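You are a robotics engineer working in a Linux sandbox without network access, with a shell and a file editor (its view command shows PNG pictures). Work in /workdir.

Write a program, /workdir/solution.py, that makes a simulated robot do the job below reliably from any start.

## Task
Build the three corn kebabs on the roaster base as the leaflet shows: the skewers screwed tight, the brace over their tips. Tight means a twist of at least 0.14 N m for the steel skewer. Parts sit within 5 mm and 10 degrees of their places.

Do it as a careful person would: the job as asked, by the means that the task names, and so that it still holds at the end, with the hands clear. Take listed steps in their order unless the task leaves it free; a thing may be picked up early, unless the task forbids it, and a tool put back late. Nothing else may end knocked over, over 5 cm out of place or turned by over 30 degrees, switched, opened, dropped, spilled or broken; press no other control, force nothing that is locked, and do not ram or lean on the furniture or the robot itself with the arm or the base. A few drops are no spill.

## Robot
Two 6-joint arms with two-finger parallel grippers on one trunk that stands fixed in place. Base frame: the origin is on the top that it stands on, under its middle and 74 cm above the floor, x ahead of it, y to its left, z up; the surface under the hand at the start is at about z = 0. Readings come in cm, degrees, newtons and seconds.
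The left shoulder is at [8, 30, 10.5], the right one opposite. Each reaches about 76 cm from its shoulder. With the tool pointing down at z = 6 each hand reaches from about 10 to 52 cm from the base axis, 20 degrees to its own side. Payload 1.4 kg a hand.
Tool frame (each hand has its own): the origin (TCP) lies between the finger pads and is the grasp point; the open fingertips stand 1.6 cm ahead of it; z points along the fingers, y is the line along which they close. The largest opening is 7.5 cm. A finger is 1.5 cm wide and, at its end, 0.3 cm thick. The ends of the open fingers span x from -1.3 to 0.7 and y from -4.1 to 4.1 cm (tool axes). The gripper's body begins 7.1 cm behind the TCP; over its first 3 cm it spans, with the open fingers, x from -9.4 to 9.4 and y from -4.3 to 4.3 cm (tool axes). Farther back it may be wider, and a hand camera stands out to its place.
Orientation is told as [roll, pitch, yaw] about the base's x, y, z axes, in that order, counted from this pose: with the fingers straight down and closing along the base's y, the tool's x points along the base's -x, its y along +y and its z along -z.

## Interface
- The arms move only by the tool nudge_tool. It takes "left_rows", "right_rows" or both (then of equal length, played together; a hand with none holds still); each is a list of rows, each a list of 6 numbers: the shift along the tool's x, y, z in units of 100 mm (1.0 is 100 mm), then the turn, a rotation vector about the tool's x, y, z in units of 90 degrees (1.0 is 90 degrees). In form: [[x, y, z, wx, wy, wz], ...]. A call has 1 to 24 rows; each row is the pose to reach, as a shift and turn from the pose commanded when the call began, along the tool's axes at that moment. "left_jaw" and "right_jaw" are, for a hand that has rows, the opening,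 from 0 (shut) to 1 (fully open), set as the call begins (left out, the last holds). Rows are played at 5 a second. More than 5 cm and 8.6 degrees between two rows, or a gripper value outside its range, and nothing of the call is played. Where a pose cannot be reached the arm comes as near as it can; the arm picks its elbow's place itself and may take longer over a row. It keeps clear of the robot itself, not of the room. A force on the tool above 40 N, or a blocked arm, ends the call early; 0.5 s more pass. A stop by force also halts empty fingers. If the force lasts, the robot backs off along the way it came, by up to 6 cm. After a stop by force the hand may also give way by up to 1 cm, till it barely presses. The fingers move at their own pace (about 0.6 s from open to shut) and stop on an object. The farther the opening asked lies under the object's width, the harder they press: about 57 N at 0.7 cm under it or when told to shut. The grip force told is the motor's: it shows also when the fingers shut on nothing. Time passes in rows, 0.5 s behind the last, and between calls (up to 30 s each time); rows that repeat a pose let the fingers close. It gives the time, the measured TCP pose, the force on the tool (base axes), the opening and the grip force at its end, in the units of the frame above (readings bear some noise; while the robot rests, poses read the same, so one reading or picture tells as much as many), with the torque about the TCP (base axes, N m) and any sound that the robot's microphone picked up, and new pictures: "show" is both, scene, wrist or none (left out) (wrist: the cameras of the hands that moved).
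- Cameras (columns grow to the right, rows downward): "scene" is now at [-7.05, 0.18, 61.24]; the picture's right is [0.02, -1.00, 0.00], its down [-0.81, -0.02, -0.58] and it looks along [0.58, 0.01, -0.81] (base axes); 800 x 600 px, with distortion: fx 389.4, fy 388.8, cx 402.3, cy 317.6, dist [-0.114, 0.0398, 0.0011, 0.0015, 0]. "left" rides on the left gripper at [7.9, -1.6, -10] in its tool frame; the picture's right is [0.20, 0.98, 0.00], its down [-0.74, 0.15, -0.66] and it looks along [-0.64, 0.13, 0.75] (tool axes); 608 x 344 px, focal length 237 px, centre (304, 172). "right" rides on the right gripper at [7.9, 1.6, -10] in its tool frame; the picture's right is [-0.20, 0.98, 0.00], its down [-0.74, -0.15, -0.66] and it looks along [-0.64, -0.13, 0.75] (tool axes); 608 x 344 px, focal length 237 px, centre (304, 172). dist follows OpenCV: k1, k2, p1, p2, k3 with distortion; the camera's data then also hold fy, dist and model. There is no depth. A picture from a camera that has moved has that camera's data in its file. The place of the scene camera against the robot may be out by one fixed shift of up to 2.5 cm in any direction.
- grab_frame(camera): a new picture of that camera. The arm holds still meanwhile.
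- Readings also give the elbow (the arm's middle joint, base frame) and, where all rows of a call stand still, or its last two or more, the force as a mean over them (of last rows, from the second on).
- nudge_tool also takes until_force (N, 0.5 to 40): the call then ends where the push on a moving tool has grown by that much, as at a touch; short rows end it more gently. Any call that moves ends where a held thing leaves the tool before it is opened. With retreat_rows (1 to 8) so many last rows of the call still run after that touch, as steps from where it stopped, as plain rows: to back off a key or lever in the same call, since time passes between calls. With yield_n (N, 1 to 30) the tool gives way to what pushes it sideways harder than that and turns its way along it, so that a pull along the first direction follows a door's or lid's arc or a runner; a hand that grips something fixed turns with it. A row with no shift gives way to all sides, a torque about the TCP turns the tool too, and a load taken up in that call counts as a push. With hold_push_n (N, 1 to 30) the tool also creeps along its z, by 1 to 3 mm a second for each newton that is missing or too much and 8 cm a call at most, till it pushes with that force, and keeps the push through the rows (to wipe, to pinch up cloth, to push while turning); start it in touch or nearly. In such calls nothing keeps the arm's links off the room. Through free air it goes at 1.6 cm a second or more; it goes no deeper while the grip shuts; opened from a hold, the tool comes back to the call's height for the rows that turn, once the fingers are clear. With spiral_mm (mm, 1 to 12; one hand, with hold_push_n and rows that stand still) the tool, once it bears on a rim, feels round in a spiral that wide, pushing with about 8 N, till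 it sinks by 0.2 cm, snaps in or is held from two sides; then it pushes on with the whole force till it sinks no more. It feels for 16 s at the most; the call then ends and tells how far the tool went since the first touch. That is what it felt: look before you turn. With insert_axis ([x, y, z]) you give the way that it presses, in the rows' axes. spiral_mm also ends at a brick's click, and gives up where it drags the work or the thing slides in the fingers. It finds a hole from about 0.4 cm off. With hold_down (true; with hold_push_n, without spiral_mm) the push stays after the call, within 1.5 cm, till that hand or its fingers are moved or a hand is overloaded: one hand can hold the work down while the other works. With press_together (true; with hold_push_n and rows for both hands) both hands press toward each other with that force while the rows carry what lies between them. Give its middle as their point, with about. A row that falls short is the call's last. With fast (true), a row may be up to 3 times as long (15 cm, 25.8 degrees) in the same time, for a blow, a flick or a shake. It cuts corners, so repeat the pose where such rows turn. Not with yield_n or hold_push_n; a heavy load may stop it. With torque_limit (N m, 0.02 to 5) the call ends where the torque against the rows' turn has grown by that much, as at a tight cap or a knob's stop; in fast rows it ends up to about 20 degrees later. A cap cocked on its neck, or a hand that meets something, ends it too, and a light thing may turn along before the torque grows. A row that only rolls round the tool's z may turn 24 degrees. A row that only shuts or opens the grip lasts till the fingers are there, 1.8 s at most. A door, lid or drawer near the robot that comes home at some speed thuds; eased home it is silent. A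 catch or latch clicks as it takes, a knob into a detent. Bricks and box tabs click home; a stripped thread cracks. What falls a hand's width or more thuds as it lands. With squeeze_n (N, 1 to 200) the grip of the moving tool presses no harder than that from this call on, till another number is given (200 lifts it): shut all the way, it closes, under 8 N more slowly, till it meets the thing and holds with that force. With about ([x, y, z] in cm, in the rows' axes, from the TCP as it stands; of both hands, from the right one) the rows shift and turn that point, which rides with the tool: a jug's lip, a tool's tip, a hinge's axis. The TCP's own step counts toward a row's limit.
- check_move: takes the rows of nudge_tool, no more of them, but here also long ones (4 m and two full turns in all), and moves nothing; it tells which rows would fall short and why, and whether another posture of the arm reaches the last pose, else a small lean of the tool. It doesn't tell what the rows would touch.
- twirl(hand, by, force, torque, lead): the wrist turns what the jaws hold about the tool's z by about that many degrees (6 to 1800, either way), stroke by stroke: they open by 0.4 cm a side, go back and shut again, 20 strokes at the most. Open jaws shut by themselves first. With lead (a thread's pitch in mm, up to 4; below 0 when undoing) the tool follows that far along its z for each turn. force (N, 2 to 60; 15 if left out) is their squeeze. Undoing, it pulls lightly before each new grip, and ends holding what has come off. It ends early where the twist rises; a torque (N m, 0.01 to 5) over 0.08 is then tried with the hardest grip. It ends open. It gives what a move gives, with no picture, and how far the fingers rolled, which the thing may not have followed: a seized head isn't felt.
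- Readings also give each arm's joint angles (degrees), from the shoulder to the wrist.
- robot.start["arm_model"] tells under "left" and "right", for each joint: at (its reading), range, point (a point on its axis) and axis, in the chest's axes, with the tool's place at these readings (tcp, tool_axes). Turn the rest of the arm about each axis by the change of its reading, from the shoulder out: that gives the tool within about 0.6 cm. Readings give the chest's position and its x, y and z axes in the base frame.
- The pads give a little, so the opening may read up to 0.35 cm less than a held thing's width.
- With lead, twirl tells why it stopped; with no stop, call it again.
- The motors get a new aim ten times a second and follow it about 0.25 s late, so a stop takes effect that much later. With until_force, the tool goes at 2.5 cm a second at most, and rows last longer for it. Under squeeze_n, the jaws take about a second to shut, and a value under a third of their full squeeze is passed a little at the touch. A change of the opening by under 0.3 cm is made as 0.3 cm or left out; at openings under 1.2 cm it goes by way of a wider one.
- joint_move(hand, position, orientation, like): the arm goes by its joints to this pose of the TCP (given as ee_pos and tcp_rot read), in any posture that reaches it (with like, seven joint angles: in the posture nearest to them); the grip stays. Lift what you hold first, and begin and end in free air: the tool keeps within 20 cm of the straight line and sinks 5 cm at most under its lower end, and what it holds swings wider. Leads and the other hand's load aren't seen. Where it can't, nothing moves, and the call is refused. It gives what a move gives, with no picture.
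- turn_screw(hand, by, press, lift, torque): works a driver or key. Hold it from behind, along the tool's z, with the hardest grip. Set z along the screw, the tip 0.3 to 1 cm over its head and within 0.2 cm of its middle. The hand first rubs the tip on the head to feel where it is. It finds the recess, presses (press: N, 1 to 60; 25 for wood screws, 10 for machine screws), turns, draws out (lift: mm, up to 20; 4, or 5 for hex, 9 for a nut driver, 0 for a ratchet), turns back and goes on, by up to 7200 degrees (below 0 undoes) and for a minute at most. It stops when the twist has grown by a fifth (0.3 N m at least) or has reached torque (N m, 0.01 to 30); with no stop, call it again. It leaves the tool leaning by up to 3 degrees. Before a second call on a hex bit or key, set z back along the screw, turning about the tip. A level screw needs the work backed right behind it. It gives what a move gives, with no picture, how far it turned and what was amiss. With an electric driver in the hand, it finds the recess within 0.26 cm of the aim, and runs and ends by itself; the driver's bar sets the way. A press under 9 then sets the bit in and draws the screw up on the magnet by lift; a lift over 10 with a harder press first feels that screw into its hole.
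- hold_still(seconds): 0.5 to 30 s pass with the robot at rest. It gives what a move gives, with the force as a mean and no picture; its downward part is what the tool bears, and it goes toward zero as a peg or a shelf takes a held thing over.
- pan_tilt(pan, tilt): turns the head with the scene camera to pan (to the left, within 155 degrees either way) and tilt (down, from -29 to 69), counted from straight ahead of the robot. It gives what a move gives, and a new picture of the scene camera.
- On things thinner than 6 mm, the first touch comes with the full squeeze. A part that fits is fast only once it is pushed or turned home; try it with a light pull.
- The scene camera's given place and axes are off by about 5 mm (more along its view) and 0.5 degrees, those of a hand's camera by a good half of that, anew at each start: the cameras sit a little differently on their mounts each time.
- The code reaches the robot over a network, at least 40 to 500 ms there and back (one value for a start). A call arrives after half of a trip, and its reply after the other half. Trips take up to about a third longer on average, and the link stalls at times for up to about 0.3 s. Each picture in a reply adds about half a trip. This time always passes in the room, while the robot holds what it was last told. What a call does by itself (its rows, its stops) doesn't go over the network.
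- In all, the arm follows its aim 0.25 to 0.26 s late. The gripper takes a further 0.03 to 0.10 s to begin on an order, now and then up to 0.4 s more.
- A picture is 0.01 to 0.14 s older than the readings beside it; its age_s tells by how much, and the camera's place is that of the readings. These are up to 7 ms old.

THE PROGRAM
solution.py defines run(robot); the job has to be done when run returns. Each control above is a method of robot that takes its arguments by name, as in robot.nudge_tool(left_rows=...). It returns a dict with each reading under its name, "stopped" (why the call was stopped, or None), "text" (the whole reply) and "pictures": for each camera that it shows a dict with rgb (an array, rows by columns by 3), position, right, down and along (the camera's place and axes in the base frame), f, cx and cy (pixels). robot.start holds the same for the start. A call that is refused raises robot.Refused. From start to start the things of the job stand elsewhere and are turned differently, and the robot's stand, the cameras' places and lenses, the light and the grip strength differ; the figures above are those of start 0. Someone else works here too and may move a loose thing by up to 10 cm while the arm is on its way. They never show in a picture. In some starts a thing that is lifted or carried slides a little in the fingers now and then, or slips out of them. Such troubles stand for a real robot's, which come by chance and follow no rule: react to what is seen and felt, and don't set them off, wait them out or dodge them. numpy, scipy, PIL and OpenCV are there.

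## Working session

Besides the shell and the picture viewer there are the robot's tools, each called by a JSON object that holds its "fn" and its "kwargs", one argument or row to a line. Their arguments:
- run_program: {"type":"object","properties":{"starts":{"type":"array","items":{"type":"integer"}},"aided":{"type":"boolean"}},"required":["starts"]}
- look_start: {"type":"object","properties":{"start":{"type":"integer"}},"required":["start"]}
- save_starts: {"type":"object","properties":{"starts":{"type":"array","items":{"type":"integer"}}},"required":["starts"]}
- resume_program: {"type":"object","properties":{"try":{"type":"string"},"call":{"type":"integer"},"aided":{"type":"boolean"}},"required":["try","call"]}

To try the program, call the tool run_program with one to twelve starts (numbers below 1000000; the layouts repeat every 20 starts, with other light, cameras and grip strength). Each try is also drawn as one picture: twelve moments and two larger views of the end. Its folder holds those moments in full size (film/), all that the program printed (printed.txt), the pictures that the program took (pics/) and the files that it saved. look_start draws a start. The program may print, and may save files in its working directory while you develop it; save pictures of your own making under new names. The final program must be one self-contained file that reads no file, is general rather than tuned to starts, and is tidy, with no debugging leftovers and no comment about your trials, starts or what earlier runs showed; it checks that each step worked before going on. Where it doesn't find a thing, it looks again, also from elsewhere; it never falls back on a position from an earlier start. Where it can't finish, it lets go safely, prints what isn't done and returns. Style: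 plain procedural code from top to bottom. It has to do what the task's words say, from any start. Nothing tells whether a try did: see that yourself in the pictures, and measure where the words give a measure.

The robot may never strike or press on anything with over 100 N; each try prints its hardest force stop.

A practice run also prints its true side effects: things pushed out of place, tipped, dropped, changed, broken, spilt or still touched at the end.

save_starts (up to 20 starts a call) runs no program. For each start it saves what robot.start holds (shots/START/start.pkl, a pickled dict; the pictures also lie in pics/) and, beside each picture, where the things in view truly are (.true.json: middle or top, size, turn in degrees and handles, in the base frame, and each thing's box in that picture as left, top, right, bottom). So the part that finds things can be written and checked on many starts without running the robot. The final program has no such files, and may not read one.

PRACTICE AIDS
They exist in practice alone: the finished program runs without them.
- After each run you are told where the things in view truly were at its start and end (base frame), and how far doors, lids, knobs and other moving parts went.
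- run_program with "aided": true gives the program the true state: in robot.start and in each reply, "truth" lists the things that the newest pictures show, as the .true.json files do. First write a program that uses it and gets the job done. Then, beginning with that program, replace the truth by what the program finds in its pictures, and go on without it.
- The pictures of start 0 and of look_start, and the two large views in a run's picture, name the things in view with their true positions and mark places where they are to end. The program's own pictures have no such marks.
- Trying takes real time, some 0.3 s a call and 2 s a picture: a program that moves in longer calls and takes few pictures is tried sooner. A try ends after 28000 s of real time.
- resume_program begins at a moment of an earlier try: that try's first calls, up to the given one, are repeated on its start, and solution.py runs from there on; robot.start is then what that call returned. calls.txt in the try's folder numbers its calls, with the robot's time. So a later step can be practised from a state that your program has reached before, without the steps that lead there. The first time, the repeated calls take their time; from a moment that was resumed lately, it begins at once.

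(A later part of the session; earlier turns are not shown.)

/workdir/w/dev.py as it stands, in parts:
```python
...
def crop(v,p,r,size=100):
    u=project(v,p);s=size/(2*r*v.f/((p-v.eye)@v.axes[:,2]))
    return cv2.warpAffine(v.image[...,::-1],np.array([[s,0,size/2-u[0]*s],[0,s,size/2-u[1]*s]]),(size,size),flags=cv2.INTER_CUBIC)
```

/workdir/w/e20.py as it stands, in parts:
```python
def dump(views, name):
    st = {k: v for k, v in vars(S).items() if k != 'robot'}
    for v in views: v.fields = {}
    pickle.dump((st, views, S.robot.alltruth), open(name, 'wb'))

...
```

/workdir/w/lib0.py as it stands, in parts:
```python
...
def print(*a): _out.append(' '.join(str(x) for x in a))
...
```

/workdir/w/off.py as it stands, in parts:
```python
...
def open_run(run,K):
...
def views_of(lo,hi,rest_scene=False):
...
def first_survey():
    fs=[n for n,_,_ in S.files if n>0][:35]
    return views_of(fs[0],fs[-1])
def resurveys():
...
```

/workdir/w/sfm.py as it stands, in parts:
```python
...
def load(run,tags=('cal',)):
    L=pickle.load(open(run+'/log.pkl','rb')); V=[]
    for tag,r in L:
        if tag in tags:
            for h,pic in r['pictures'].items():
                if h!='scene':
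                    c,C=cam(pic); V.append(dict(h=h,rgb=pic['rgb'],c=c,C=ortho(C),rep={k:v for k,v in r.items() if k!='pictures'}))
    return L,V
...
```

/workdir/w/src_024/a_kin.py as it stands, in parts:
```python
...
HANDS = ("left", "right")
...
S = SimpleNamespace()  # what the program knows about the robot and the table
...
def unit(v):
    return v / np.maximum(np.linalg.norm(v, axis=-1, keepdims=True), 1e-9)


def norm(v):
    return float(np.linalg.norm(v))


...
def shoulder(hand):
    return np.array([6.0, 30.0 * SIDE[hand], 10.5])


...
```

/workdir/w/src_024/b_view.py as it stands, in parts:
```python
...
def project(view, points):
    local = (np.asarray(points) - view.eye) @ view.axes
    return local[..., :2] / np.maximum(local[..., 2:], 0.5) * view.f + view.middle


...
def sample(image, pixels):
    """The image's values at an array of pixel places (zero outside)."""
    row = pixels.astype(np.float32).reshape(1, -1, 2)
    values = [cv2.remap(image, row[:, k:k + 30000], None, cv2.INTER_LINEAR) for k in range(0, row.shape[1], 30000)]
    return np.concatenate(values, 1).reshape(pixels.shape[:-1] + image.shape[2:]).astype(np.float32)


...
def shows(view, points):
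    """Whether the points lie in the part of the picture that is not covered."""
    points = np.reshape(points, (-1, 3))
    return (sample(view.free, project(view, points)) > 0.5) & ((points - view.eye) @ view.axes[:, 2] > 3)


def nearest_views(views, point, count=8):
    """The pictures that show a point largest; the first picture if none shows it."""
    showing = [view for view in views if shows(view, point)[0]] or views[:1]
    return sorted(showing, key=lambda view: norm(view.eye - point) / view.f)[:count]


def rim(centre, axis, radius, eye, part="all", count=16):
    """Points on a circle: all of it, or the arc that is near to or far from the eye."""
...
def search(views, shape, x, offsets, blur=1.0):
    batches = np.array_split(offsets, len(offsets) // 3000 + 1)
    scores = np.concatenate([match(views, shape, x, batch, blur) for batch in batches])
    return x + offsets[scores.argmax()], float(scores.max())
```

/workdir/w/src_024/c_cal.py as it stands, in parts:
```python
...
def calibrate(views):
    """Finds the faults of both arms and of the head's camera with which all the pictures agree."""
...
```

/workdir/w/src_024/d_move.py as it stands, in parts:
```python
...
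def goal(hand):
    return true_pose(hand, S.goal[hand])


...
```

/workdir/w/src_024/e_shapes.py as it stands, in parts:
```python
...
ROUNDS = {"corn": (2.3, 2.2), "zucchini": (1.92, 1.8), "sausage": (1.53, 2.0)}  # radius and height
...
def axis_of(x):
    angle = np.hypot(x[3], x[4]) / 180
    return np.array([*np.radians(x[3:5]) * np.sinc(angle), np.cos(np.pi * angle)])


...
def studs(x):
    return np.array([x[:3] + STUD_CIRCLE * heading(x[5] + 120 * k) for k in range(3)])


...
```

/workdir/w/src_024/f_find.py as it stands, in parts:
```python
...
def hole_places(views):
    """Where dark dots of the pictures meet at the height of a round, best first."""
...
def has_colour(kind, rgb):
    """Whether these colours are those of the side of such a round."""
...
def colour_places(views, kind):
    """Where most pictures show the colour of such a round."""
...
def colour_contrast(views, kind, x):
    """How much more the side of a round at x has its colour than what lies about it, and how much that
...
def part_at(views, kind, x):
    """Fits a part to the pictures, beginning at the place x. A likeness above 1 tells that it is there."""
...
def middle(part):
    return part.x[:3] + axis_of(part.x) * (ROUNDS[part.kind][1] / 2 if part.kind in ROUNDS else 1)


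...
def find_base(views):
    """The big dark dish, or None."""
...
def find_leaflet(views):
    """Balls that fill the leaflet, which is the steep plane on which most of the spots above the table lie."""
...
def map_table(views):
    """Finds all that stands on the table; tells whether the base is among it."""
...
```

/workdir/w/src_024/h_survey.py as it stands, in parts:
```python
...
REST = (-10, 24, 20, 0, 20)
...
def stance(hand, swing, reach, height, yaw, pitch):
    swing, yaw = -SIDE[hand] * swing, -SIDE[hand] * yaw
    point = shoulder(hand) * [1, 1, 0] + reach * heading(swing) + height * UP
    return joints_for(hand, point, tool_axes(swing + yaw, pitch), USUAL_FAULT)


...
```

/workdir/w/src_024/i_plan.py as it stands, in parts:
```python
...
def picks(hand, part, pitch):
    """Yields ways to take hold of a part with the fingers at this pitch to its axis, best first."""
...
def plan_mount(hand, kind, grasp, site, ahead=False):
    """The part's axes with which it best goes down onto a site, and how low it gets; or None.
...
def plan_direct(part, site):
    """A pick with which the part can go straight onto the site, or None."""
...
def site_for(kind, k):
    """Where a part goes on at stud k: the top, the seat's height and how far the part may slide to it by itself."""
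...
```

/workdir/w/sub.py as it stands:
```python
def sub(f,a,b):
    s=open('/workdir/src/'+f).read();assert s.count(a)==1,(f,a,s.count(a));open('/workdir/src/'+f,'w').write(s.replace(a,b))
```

```bash
cd /workdir && cat > w/t58.py <<'E'
exec(open('/workdir/w/off.py').read())
np.set_printoptions(precision=2,suppress=True,linewidth=200)
rows=[]
for run,K,c,kind in (('027','69',[52.7,-30,0.9],'zucchini'),):
    open_run(run,K); V=first_survey(); print(calibrate(V),map_table(V)); c=np.array(c); radius,height=ROUNDS[kind]
    print([(p.kind,p.x,round(p.merit,2)) for p in S.loose if p.kind==kind],len(S.loose)); print(resurveys())
    pickle.dump((S.fault,S.base,S.boards,S.fixed,S.loose,S.spots,S.clutter),open(f'/workdir/w/cal/F{K}.pkl','wb'))
    for W in [V]+[views_of(*r) for r in resurveys()][-3:]:
        near=nearest_views(W,c,6); row=[]
        H=hole_places(W); d=[norm(h-c) for h in H]; print(K,'hole',H[int(np.argmin(d))],np.argmin(d),len(H),'colour place',min([norm(p-c) for p in colour_places(W,kind)]+[99]))
        q=part_at(near,kind,np.r_[c[:2],0,0,0,0]); print('  ',q,colour_contrast(near,kind,q.x)); x=q.x; axis=axis_of(x); centre=middle(q)
        for v in near:
            px=project(v,c[None])[0]; r=int(4.5*v.f/norm(v.eye-c)); im=cv2.getRectSubPix(v.image,(2*r,2*r),tuple(map(float,px))); im=cv2.resize(im,(220,220),interpolation=cv2.INTER_CUBIC)
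            cu=rim(centre,axis,radius,v.eye,'near')[3:-3]; ar=rim(centre,unit(v.eye-centre),radius+1.3,v.eye)
            for cur in (cu,ar):
                P=project(v,cur); rgb=sample(v.image,P)
                for p,ok,sh in zip(P,has_colour(kind,rgb),shows(v,cur)):
                    if sh: cv2.circle(im,tuple(int(a) for a in (p-px)*110/r+110),2,(0,255,0) if ok else (255,0,0),-1)
            print('    ',v.name,v.n,'side',np.median(sample(v.image,project(v,cu)),0),'around',np.median(sample(v.image,project(v,ar)),0))
            row.append(im)
        while len(row)<6: row.append(row[0]*0)
        rows.append(np.hstack(row))
Image.fromarray(np.vstack(rows)).save('/workdir/w/o.png')
E
python3 w/t58.py
```

```text
True True
[('zucchini', array([ 33.84, -28.34,   1.23,   0.  ,   0.  ,   0.  ]), np.float64(1.22)), ('zucchini', array([ 23.9 , -22.53,   1.26,   0.  ,   0.  ,   0.  ]), np.float64(1.21)), ('zucchini', array([ 52.71, -29.96,  -0.  ,   0.  ,   0.  ,   0.  ]), np.float64(1.13))] 16
[(288, 351), (649, 708), (1220, 1281), (1284, 1344), (1347, 1406), (1410, 1473), (1476, 1539), (1542, 1604), (1607, 1668)]
69 hole [ 52.6  -29.94   1.9 ] 2 25 colour place 2.8792360097774123
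   namespace(kind='zucchini', x=array([ 52.73, -29.96,  -0.  ,  -1.36,   0.03,   0.  ]), merit=np.float64(1.1322915013877135), likeness=1.6620176058289005) (np.float64(0.6545454545454545), np.float64(0.0))
     right 68 side [39.  48.  17.5] around [106.  81.  58.]
     right 62 side [58. 60. 48.] around [213.5 167.  126.5]
     right 65 side [40.5 51.5 15. ] around [202.  160.  118.5]
     right 52 side [40.  44.  16.5] around [199. 156. 115.]
     right 60 side [65.  64.5 59.5] around [217.  170.5 127.5]
     right 49 side [45. 53. 29.] around [215.  169.5 125.5]
69 hole [ 52.67 -30.04   1.8 ] 3 19 colour place 2.8792360097774123
   namespace(kind='zucchini', x=array([ 52.83, -29.99,  -0.07,  -1.08,  -0.21,   0.  ]), merit=np.float64(1.122637215565504), likeness=1.5159060485029365) (np.float64(0.8666666666666667), np.float64(0.0))
     right 1527 side [42.  50.5 20. ] around [161. 126.  91.]
     right 1525 side [35.  46.5 13. ] around [188.  148.  108.5]
     right 1523 side [43.5 53.5 22.5] around [218.  171.5 126. ]
     right 1512 side [41.  45.5 18. ] around [214.5 169.  126. ]
     right 1510 side [39.5 44.  24.5] around [157.5 123.   90.5]
     right 1533 side [34.  39.5 11.5] around [203.  160.5 118.5]
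69 hole [ 52.74 -30.02   1.8 ] 0 19 colour place 2.8792360097774123
   namespace(kind='zucchini', x=array([ 52.84, -30.02,  -0.08,  -0.94,   0.25,   0.  ]), merit=np.float64(1.0895228974160502), likeness=1.4643088944573988) (np.float64(0.8524590163934426), np.float64(0.0))
     right 1592 side [35.  39.5 14. ] around [181.  142.  104.5]
     right 1590 side [42.  53.  16.5] around [206.5 163.5 120. ]
     right 1588 side [34.5 42.  14. ] around [186.  145.5 107. ]
     right 1586 side [51.5 60.5 34.5] around [227.5 178.5 133. ]
     right 1577 side [44.5 50.  27. ] around [161.  124.5  91. ]
     right 1598 side [36.5 41.5 12.5] around [202.  158.5 117. ]
69 hole [ 52.71 -30.04   1.8 ] 0 22 colour place 2.8792360097774123
   namespace(kind='zucchini', x=array([ 52.85, -30.01,  -0.12,  -1.34,  -0.23,   0.  ]), merit=np.float64(1.1588369598023909), likeness=1.5966094643935018) (np.float64(0.8421052631578947), np.float64(0.0))
     right 1656 side [35.5 45.5 14.5] around [76.5 55.5 36.5]
     right 1652 side [36.  43.  17.5] around [192.5 151.  112. ]
     right 1654 side [40.  48.5 15.5] around [208.  164.5 122.5]
     right 1650 side [48.  53.5 29. ] around [215. 169. 125.]
     right 1642 side [48.5 54.  29. ] around [222.5 175.  130.5]
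     right 1644 side [32.  35.5 12.5] around [184.  144.5 106. ]
```

View /workdir/w/o.png

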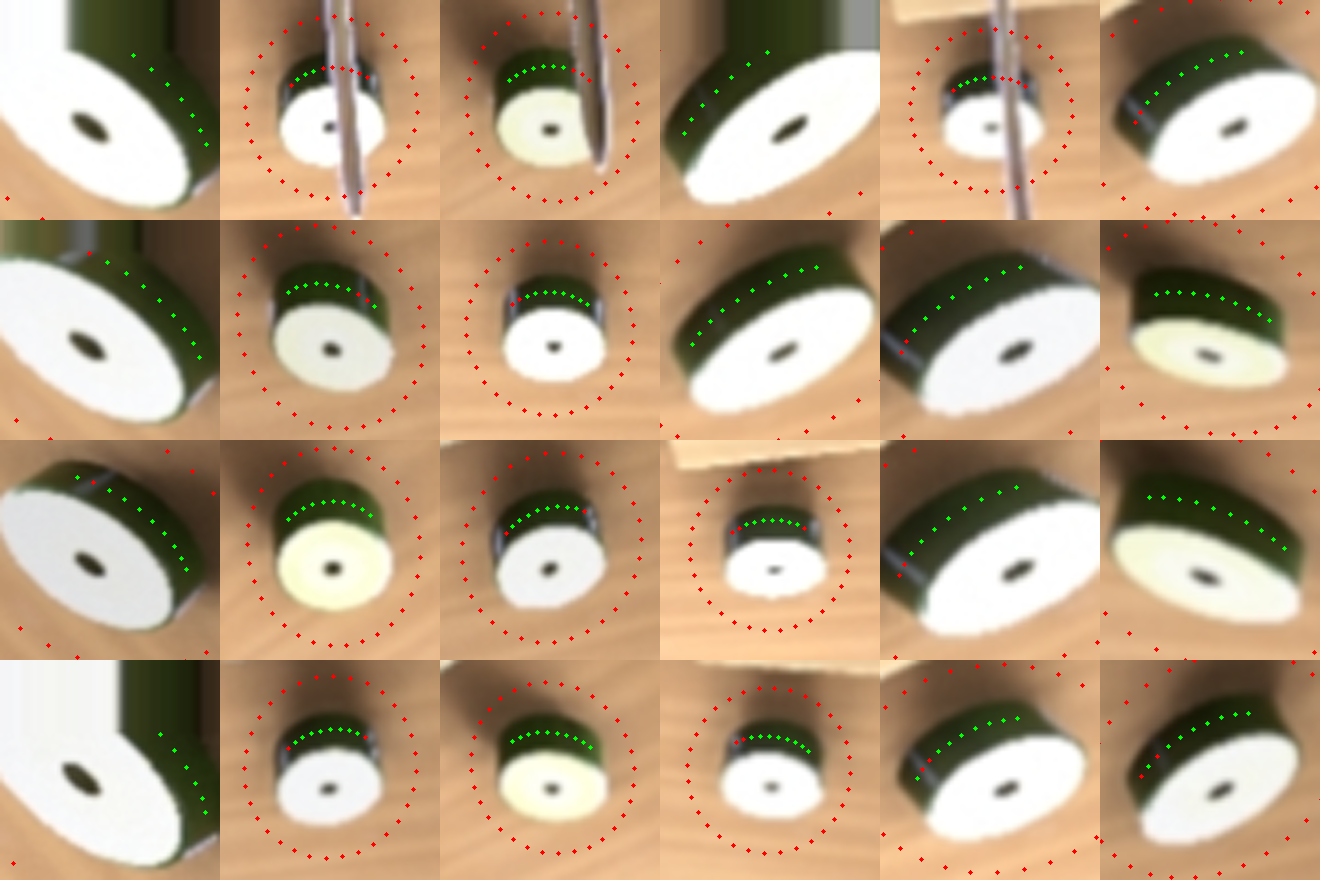

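```bash
cd /workdir && sed -n '/^def find_leaflet/,/^def map_parts/p' solution.py; sed -n '/^def balls(/,/^def between/p' solution.py; sed -n '/^def plan_put/,/^def plans_for/p' solution.py; sed -n '/^def site_for/,/^def hole_shows/p' solution.py
```

```text
def find_leaflet(views):
    """Balls that fill the leaflet, which is the steep plane on which most of the spots above the table lie."""
    spots, chance = S.spots[S.spots[:, 2] > 2], np.random.default_rng(0)
    corners = spots[chance.integers(len(spots), size=(500, 3))]
    normals = unit(np.cross(corners[:, 1] - corners[:, 0], corners[:, 2] - corners[:, 0]))
    on_plane = abs(np.einsum("nij,nj->ni", spots - corners[:, :1], normals)) < 0.3
    spots = spots[on_plane[(on_plane.sum(1) * (abs(abs(normals[:, 2]) - 0.4) < 0.35)).argmax()]]
    normal = np.linalg.svd(spots - spots.mean(0), full_matrices=False)[2][2]
    normal *= np.sign(normal[2])
    across = unit(np.cross(UP, normal))
    slope, spread = np.cross(normal, across), (spots - spots.mean(0)) @ across
    foot = spots.mean(0) - slope * spots[:, 2].mean() / slope[2] + across * (spread.min() + spread.max()) / 2

    def sides(x, view):
        return [foot + (x[0] + side) * across + np.linspace(2 * slope, 28 * slope, 20) for side in (21, -21)]

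    x, _ = search(views, sides, [0], lattice((5, 0.1)), 1.5)
    grid = lattice((20, 2), (16, 2), 0) + [x[0], 16, -1.4]
    return balls(foot + grid @ [across, slope, normal], 2.0)


def find_board(views, side):
    """The middle, yaw and half sides of the cutting board on this side of the base."""
    sizes = np.array([13.0, 12.0])
    corners = np.array([[1, 1], [-1, 1], [-1, -1], [1, -1], [1, 1]])

    def shape(x, view=None):
        points = np.c_[corners * x[3:5], np.zeros(5)] @ about(2, x[2]).T + [x[0], x[1], BOARD]
        return [np.linspace(a, b, 18)[1:-1] for a, b in zip(points, points[1:])]

    middles = lattice((12, 1), (12, 1), 0) + S.base[:3] + [0, 27 * side, 0]
    near, scores = nearest_views(views, middles.mean(0), 10), []
    for yaw in range(-20, 21, 4):
        curves = shape(np.r_[0, 0, yaw, sizes])
        tangents = np.vstack([np.gradient(curve, axis=0) for curve in curves])
        scores.append(lie_along(near, middles[:, None] + np.vstack(curves), tangents, 4))
    yaw, best = np.unravel_index(np.argmax(scores), np.shape(scores))
    offsets = lattice((1, 0.5), (1, 0.5), (3, 1), (1, 0.5), (1, 0.5))
    x, _ = search(near, shape, np.r_[middles[best, :2], 4 * yaw - 20, sizes], offsets, 2.5)
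    return fit(near, shape, x, [0.5, 0.5, 2, 0.3, 0.3], (6, 4, 3, 2))[0]


def map_parts(views):
def balls(points, radius):
    """Obstacles are balls: rows of a middle and a radius."""
    points = np.reshape(points, (-1, 3))
    return np.c_[points, np.full(len(points), radius)]


NOTHING = np.zeros((0, 4))
PART_BALLS = {
    "skewer": np.vstack([balls(0.95 * UP, 1.4), balls(np.linspace(2.4 * UP, 13.3 * UP, 22), 0.25)]),
    "brace": np.vstack([balls(np.vstack(BRACE_PLATE)[::3] - 0.15 * UP, 0.2), balls(UP, 0.9), balls(3.1 * UP, 1.3)]),
    **{kind: np.vstack([balls(arc(radius - 0.5, 0, 330, 12) + z * UP, 0.5) for z in (0.5, height - 0.5)]
                       + [balls(height / 2 * UP, height / 2)]) for kind, (radius, height) in ROUNDS.items()}}
ROBOT_BALLS = np.vstack([balls(np.linspace([6, y, 2], [6, y, 12], 4), 4.5) for y in (30, -30)]
                        + [balls(np.linspace([6, y - 8, -2], [6, y + 8, -2], 5), 4.2) for y in (30, -30)]
                        + [balls(np.linspace([-1, 0, 2], [-6, 0, 60], 16), 5)])
BODY_CORNERS = np.vstack([part.points for part in BODY_PARTS])
FINGER_EDGES = np.vstack([np.linspace(part.points[:4], part.points[4:8], 6).reshape(-1, 3) for part in FINGER_PARTS])
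JOINT_LEVERS = np.array([0.7, 0.7, 0.55, 0.4, 0.3, 0.2])  # cm for a degree


def balls_of(part):
    own = PART_BALLS[part.kind]
    return np.c_[part.x[:3] + own[:, :3] @ axes_of(part.x).T, own[:, 3]]


def base_balls():
    if S.base is None:
        return NOTHING
    return np.vstack([balls(arc(9.5, 0, 354, 60) + S.base[:3] + 1.2 * UP, 0.65), balls(studs(S.base) + 0.5 * UP, 1.4)])


def obstacles(hand, *without):
    """All that this hand could hit while the other one rests, but for the given parts."""
    other = HANDS[1 - HANDS.index(hand)]
    q = stance(other, *REST)
    knots, (point, axes) = linkage(other, q)[0], true_pose(other, q)
    arm = [balls(np.linspace(knots[:-1], knots[1:], 5), 6), balls(wrist_motor(other, q), 5),
           balls(point + (BODY_CORNERS * mirror(other)) @ axes.T, 3)]
    parts = [balls_of(part) for part in S.loose + built() if not any(part is thing for thing in without)]
    return np.vstack([ROBOT_BALLS, S.fixed, S.clutter, base_balls()] + arm + parts)


def above_ground(points):
    """How far points are from the table, the boards and the floor of the base."""
    gaps = points[:, 2]
    if S.base is not None:
        gaps = gaps - FLOOR * (np.linalg.norm(points[:, :2] - S.base[:2], axis=1) < BASE_RADIUS)
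    for x in S.boards:
        outside = abs((points - [x[0], x[1], 0]) @ about(2, x[2]))[:, :2] - x[3:5]
        gaps = np.minimum(gaps, np.maximum(outside.max(1), points[:, 2] - BOARD))
    return gaps


def ball_gap(some, others):
    return (cdist(some[:, :3], others[:, :3]) - some[:, 3:] - others[:, 3]).min()


def hull_gap(hull, points, radii):
    return ((points @ hull.equations[:, :3].T + hull.equations[:, 3]).max(1) - radii).min()


def clearance(hand, q, width, room, load=NOTHING):
    """How much more than the least safe gap the arm and its load (balls in tool axes) keep from everything."""
    if joint_room(q) < 0.5:
        return -np.inf
    knots, (point, axes) = linkage(hand, q)[0], true_pose(hand, q)
    limbs = np.vstack([balls(np.linspace(knots[1], knots[2], 5), 4.5), balls(knots[3], 4.5),
                       balls(wrist_motor(hand, q), 3.8)])
    cargo = np.c_[point + load[:, :3] @ axes.T, load[:, 3]]
    spheres = np.vstack([limbs, cargo])
    gaps = [ball_gap(spheres, room), (above_ground(spheres[:, :3]) - spheres[:, 3]).min()]
    near = np.vstack([room[cdist(room[:, :3], [point - 7 * axes[:, 2]])[:, 0] < 20],
                      balls(np.linspace(knots[0], knots[1], 5), 3.5)])
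    local = (near[:, :3] - point) @ axes * mirror(hand)
    folded = np.c_[local[:, 0], abs(local[:, 1]) - width / 2, local[:, 2]]
    gaps += [hull_gap(part, local, near[:, 3]) - 0.5 for part in BODY_PARTS]
    gaps += [hull_gap(part, folded, near[:, 3]) - 0.2 for part in FINGER_PARTS]
    fingers = np.vstack([(FINGER_EDGES + [0, width / 2, 0]) * [1, side, 1] for side in (1, -1)])
    gaps += [above_ground(point + fingers @ axes.T).min() - 0.15,
             above_ground(point + (BODY_CORNERS * mirror(hand)) @ axes.T).min() - 0.5]
    return min(gaps)


def off_body(hand, q):
    """How far the hand is from the robot's trunk and shoulders."""
    point, axes = forward(hand, q)
    return ball_gap(balls(point + (BODY_CORNERS * mirror(hand)) @ axes.T, 0), ROBOT_BALLS)


def allowed(hand, path):
    """Whether the robot lets the arm take these postures; it is asked about those that come near its body."""
    near = [q for q in path if off_body(hand, q) < 8.5]
    for first in range(0, len(near), 20):
        lead_in = np.linspace(S.command[hand], near[first], 4)[1:-1]
        answer = S.robot.check_move(**rows_for(hand, [*lead_in, *near[first:first + 20]]))["text"]
        if any(int(row) > len(lead_in) for row in re.findall(r"\d+", answer.split("(")[0])):
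            return False
    return True


def allowed_loosely(hand, path):
    """Whether these postures are allowed even if the tool is a little off to any side."""
    poses, shifts = [true_pose(hand, q) for q in path], arc(0.6, 0, 270, 4) - 0.2 * UP
    return allowed(hand, [joints_for(hand, point + shift, axes) for point, axes in poses for shift in shifts])


def between(start, end):
def plan_put(hand, part, grasp, spot):
    """Yields places at the spot where a part in this grasp can be let go, upright or on its side."""
    room, spin, outward = obstacles(hand, part), bearing(grasp[1][:, 1]) - 90, bearing(spot - shoulder(hand))
    leans = {"skewer": (0, 96, -96), "brace": (0,)}.get(part.kind, (0, 90))
    for lean, swing in product(leans, (0, -30, 30, -60, 60, -90, 90, -120, 120, 180)):
        axes = about(2, outward + swing) @ about(1, lean) @ about(2, -spin)
        laid = SimpleNamespace(kind=part.kind, x=place_of(spot, axes))
        laid.x[2] += spot[2] - underside(laid)
        own = balls_of(laid)
        if (ball_gap(own, room) > 1 and (above_ground(own[:, :3]) - own[:, 3]).min() > -0.6
                and can_put(hand, part, grasp, laid.x, room, 0)):
            yield laid.x


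def plan_relay(part, site, pitches=None, onward=plan_direct):
    """A pick, and a place to set the part down from where there is a way onward to the site; or None."""
    if pitches is None:
        pitches = (20, 0, 35, -20, 10, -10, -30)
        if lies(part.x):
            pitches = (60, 75, 90) if part.kind in ROUNDS else (-55, 62, -50, 57, -62, 68, -68)
    options = [pick for pitch, hand in product(pitches, nearer_first(part.x[:3]))
               for pick in islice(picks(hand, part, pitch), 1)]
    turns = 5 if part.kind == "brace" or lies(part.x) else 1
    for spot in islice(free_spots(part), 0, 90, 3) if options else ():
        for pick in options[:4]:
            for x in islice(plan_put(pick.hand, part, pick.grasp, spot), turns):
                was, part.x = part.x, x
                plan = onward(part, site)
                part.x = was
                if plan:
                    return pick, x
    return None


def plan_rescue(part, site):
    """A fallen skewer that cannot be stood up where it lies is first laid down at a free spot."""
    if part.kind == "skewer" and lies(part.x):
        return plan_relay(part, site, (90, -90, -75, 75, 105, -105, -120, 120, -135), plan_relay)
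    return None


def plans_for(parts, site):
def site_for(kind, k):
    """Where a part goes on at stud k: the top, the seat's height and how far the part may slide to it by itself."""
    x, yaws = seat(kind, k, S.stacks[k]), range(0, 360, 10)
    top = np.r_[x[:2], S.base[2] + (STUD_TOP if kind == "skewer" else BOSS_TOP + SKEWER)]
    if kind == "skewer":
        return SimpleNamespace(top=top, seat=x[2], slide=0, yaws=yaws)
    if kind == "brace":
        return SimpleNamespace(top=top, seat=x[2] + 0.1, slide=0.7, yaws=x[5] + 120 * np.arange(3))
    return SimpleNamespace(top=top, seat=x[2] + 0.3, slide=4.2, yaws=yaws)


# ---------------------------------------------------------------- seeing what a hand holds
# A slip is how a held part has moved since it was gripped: shifted across the fingers, along their
# closing line and along its own axis, and turned about these three through the pads.

SLIP_SPREAD = np.array([0.05, 0.08, 1, 2, 10, 3])


def hole_shows(view, kind, x):
```

```bash
cd /workdir && cat > w/t59.py <<'E'
exec(open('/workdir/w/off.py').read())
np.set_printoptions(precision=1,suppress=True,linewidth=200)
K='69'; open_run('027',K); S.fault,S.base,S.boards,S.fixed,S.loose,S.spots,S.clutter=pickle.load(open(f'/workdir/w/cal/F{K}.pkl','rb'))
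print('base',S.base,'boards',S.boards)
c=np.array([52.7,-30,1])
for name,B in(('fixed',S.fixed),('clutter',S.clutter)):
    d=np.linalg.norm(B[:,:3]-c,axis=1)-B[:,3]; o=np.argsort(d)[:8]; print(name,len(B)); print(np.c_[B[o],d[o]])
allowed_loosely=lambda *a,**k:True; allowed=lambda *a,**k:True
for h in HANDS: S.goal[h]=stance(h,*REST); S.reply[h+'_width']=7.5
order=np.argsort(-np.linalg.norm(studs(S.base) - shoulder("right"), axis=1)); print(order,studs(S.base))
S.stacks=[['skewer','corn','zucchini'] for _ in range(3)]; S.stacks[order[2]]=['skewer','corn']
part=[p for p in S.loose if norm(p.x[:2]-c[:2])<1][0]
S.loose=[p for p in S.loose if p.kind not in('skewer','zucchini')]+[part]
site=site_for('zucchini',order[2])
for pitch in (30,35,25,40,44,20,50,57,65):
    P=list(islice(picks('right',part,pitch),40)); print(pitch,len(P),[bool(plan_mount('right','zucchini',p.grasp,site,True)) for p in P[:3]])
print(plan_direct(part,site) is not None)
E
python3 w/t59.py; grep -c . runs/027_start69/calls.txt; awk '$1>1130 && $1<1260 {printf "%s %s %s;",$1,$2,substr($4,1,5)}' runs/027_start69/calls.txt
```

```text
base [36.6  5.7  0.   0.   0.   0.6] boards [array([36.9, 30. , -0. , 13.4, 11.9]), array([ 34.3, -21.1,   1.2,  12.4,  11.9])]
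fixed 360
[[ 54.2 -28.4   1.    2.    0.2]
 [ 53.2 -28.4  -0.7   2.    0.4]
 [ 55.2 -28.5   2.8   2.    1.4]
 [ 54.3 -26.4   1.    2.    1.9]
 [ 53.3 -26.4  -0.7   2.    2.1]
 [ 55.3 -26.5   2.8   2.    2.7]
 [ 56.2 -28.5   4.5   2.    3.2]
 [ 54.4 -24.4   1.    2.    3.8]]
clutter 122
[[ 48.3 -38.2   1.8   1.8   7.6]
 [ 48.4 -38.3   1.9   1.8   7.6]
 [ 49.  -38.8   2.8   1.8   7.9]
 [ 47.7 -38.4   1.9   1.8   8. ]
 [ 48.3 -38.7   2.8   1.8   8.1]
 [ 47.9 -38.8   2.6   1.8   8.3]
 [ 49.1 -39.2   3.7   1.8   8.4]
 [ 48.5 -39.2   3.5   1.8   8.6]]
[0 1 2] [[41.8  5.7  0. ]
 [33.9 10.1  0. ]
 [34.   1.1  0. ]]
30 0 []
35 0 []
25 0 []
40 0 []
44 0 []
20 0 []
50 0 []
57 0 []
65 0 []
False
1624
1131 1715.5 grab_;1132 1719.1 nudge;1133 1720.8 nudge;1134 1721.1 grab_;1135 1723.2 nudge;1136 1723.5 grab_;1137 1724.0 check;1138 1724.3 check;1139 1724.8 check;1140 1726.6 nudge;1141 1728.2 nudge;1142 1731.3 nudge;1143 1731.5 grab_;1144 1733.6 nudge;1145 1735.0 nudge;1146 1736.0 nudge;1147 1739.5 nudge;1148 1739.9 grab_;1149 1742.0 nudge;1150 1742.3 grab_;1151 1747.2 nudge;1152 1747.5 grab_;1153 1748.0 grab_;1154 1750.6 nudge;1155 1751.6 nudge;1156 1751.9 grab_;1157 1752.3 grab_;1158 1754.4 nudge;1159 1755.5 nudge;1160 1755.8 grab_;1161 1756.2 grab_;1162 1758.2 nudge;1163 1758.5 grab_;1164 1759.0 grab_;1165 1761.6 nudge;1166 1762.0 grab_;1167 1765.6 nudge;1168 1767.2 nudge;1169 1767.5 grab_;1170 1769.7 nudge;1171 1772.5 nudge;1172 1774.4 nudge;1173 1776.2 nudge;1174 1779.7 nudge;1175 1780.7 joint;1176 1781.0 grab_;1177 1783.8 nudge;1178 1784.1 grab_;1179 1786.5 nudge;1180 1786.8 grab_;1181 1790.8 nudge;1182 1791.0 grab_;1183 1795.2 nudge;1184 1795.6 grab_;1185 1798.0 nudge;1186 1798.3 grab_;1187 1800.3 nudge;1188 1800.5 grab_;1189 1802.9 nudge;1190 1803.4 grab_;1191 1808.2 nudge;1192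 1808.5 grab_;1193 1811.7 nudge;1194 1812.0 grab_;1195 1814.1 nudge;1196 1814.4 grab_;1197 1816.5 nudge;1198 1816.7 grab_;1199 1820.3 nudge;1200 1820.6 grab_;1201 1825.4 nudge;1202 1825.7 grab_;1203 1826.1 check;1204 1829.5 nudge;1205 1829.8 grab_;1206 1830.3 check;1207 1833.3 nudge;1208 1834.3 joint;1209 1836.8 nudge;1210 1837.1 grab_;1211 1839.2 nudge;1212 1839.5 grab_;1213 1842.6 nudge;1214 1842.9 grab_;1215 1846.5 nudge;1216 1846.7 grab_;1217 1848.9 nudge;1218 1849.2 grab_;1219 1851.4 nudge;1220 1851.7 grab_;1221 1854.5 nudge;1222 1854.7 grab_;1223 1859.3 nudge;1224 1859.6 grab_;1225 1862.4 nudge;1226 1862.7 grab_;1227 1864.8 nudge;1228 1865.2 grab_;1229 1867.4 nudge;1230 1867.7 grab_;1231 1869.9 nudge;1232 1870.1 grab_;1233 1874.9 nudge;1234 1875.2 grab_;1235 1879.7 nudge;1236 1880.0 grab_;1237 1883.8 nudge;1238 1884.8 joint;1239 1893.9 grab_;1240 1896.1 nudge;1241 1896.4 grab_;1242 1898.4 nudge;1243 1898.7 grab_;1244 1902.4 nudge;1245 1902.7 grab_;1246 1906.2 nudge;1247 1906.5 grab_;1248 1909.0 nudge;1249 1909.3 grab_;1250 1911.5 nudge;1251 1911.8 grab_;1252 1913.7 nudge;1253 1914.0 grab_;1254 1917.8 nudge;1255 1918.2 grab_;1256 1920.5 nudge;1257 1920.8 grab_;1258 1923.0 nudge;1259 1923.3 grab_;
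```

```bash
cd /workdir && cat > w/t60.py <<'E'
exec(open('/workdir/w/off.py').read())
np.set_printoptions(precision=1,suppress=True,linewidth=200)
import os
# cache: calibrated scene views + all spots
for a in sys.argv[1:]:
    run,K=a.split(':'); f=f'/workdir/w/cal/G{K}.pkl'
    if os.path.exists(f): continue
    open_run(run,K); V=first_survey(); calibrate(V); S.base=find_base(V)
    for v in V: v.fields={}
    pickle.dump((S.fault,S.base,S.spots,[v for v in V if v.name=='scene'],[(v.n,v.eye,v.axes,v.f) for v in V]),open(f,'wb'))
E
python3 w/t60.py 027:69 & python3 w/t60.py 019:49; wait
cat > w/t61.py <<'E'
exec(open('/workdir/w/off.py').read())
np.set_printoptions(precision=1,suppress=True,linewidth=200)
ims=[]
for K in sys.argv[1:]:
    S.fault,S.base,S.spots,V,_=pickle.load(open(f'/workdir/w/cal/G{K}.pkl','rb'))
    B=find_leaflet(V); v=V[0]; im=v.image.copy()
    for p in project(v,B[:,:3]): cv2.circle(im,tuple(int(a) for a in p),1,(255,0,0),-1)
    for p in project(v,S.spots[S.spots[:,2]>2]): cv2.circle(im,tuple(int(a) for a in p),1,(0,0,255),-1)
    print(K,B[:,1].min(),B[:,1].max(),S.base); ims.append(im[:400])
Image.fromarray(np.hstack(ims)).save('/workdir/w/o.png')
E
python3 w/t61.py 69 49; python3 - <<'E'
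import json,glob
for f in glob.glob('/workdir/shots/69/pics/000_scene.true.json'):
    j=json.load(open(f)); j=j if isinstance(j,list) else j.get('things',j)
    print(sorted(set(t['name'] for t in j)))
E
```

```text
69 -29.201251598237462 11.591175074541908 [36.6  5.7  0.   0.   0.   0.6]
49 -18.419806885399677 22.39448630807882 [36.5  5.6  0.   0.   0.   0.7]
['corn wheel', 'roaster base', 'sausage round', 'skewer brace', 'steel skewer', 'zucchini round']
```

View /workdir/w/o.png

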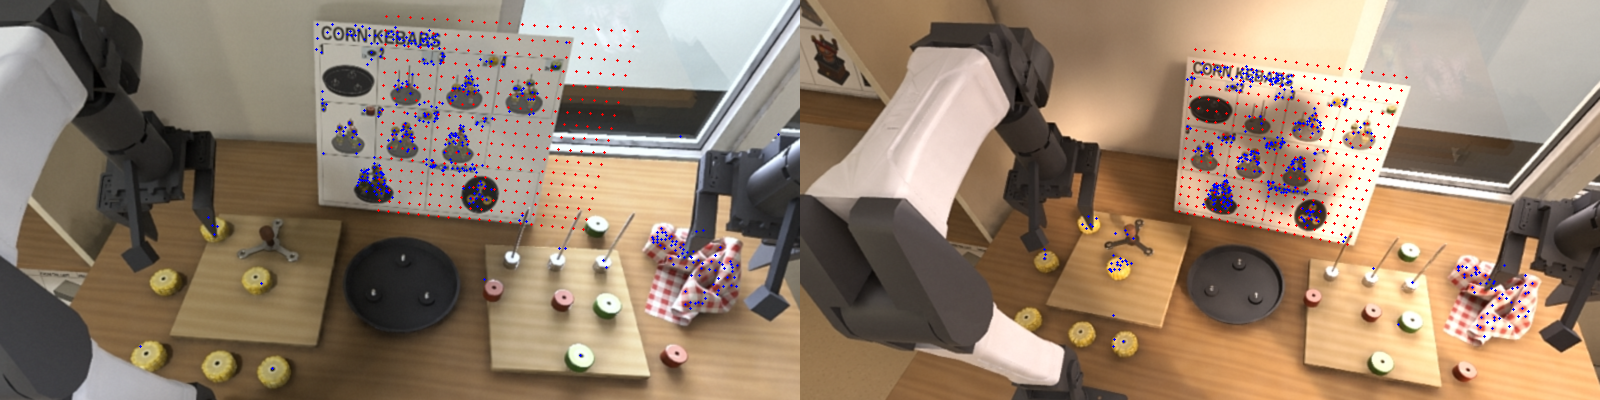

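```bash
cd /workdir && python3 - <<'E'
exec(open('w/sub.py').read())
sub('f_find.py' if 'def find_leaflet' in open('src/f_find.py').read() else 'g_room.py',
'''    foot = spots.mean(0) - slope''','''    windows = abs(spread - np.arange(-20, 20, 0.5)[:, None]) < 21
    spread = spread[windows[windows.sum(1).argmax()]]
    foot = spots.mean(0) - slope''')
E
cat > w/t62.py <<'E'
exec(open('/workdir/w/off.py').read())
import os
for a in sys.argv[1:]:
    run,K=a.split(':'); f=f'/workdir/w/cal/J{K}.pkl'
    if os.path.exists(f): continue
    open_run(run,K); V=first_survey(); calibrate(V); spots=S.spots.copy(); map_table(V)
    for v in V: v.fields={}
    pickle.dump(dict(fault=S.fault,base=S.base,spots=spots,left=S.spots,scene=[v for v in V if v.name=='scene'],boards=S.boards,fixed=S.fixed,clutter=S.clutter,loose=S.loose),open(f,'wb'))
E
(python3 w/t62.py 027:{68,69,70,71,72,73} 023:{67,55,56,57,58,59} 018:{24,26,28,29,30,31,33,34} 022:{40,41,42,44,46,47,48} > w/a1.txt 2>&1 & python3 w/t62.py 027:{74,79,80,84,85,87} 019:{27,20,21,25,32,35,36,37,38,39,49,54} 022:{50,51,52,53} 023:{60,61,62,64,65,66} > w/a2.txt 2>&1; wait); cat w/a1.txt w/a2.txt
```

```text
Still running in the background as job /tmp/bash_jobs.1000/7d14f7340dde (pid 19201).
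```

```bash
cd /workdir && cat > w/sheet.py <<'E'
import sys, glob, os, re
from PIL import Image, ImageDraw
s=sys.argv[1]; cam=sys.argv[2]; lo=int(sys.argv[3]); hi=int(sys.argv[4]); W=int(sys.argv[5]) if len(sys.argv)>5 else 260
fs=sorted([(int(os.path.basename(f).split('_')[0]),f) for f in glob.glob(f'runs/{s}/pics/*.png') if re.search(cam,os.path.basename(f))])
fs=[x for x in fs if lo<=x[0]<=hi]
cols=1600//W; H=int(W*344/608)
im=Image.new('RGB',(cols*W,((len(fs)+cols-1)//cols)*H))
for i,(n,f) in enumerate(fs):
    a=Image.open(f).convert('RGB')
    if 'scene' in f: a=a.crop((150,140,700,451))
    a=a.resize((W,H)); ImageDraw.Draw(a).text((3,3),os.path.basename(f)[:-4],fill=(255,0,255))
    im.paste(a,((i%cols)*W,(i//cols)*H))
im.save(sys.argv[6] if len(sys.argv)>6 else 'w/o.png'); print(len(fs),im.size)
E
python3 w/sheet.py 027_start69 . 200 290 320 w/m0.png; python3 w/sheet.py 027_start69 . 352 650 266 w/m1.png
```

```text
24 (1600, 905)
63 (1596, 1650)
```

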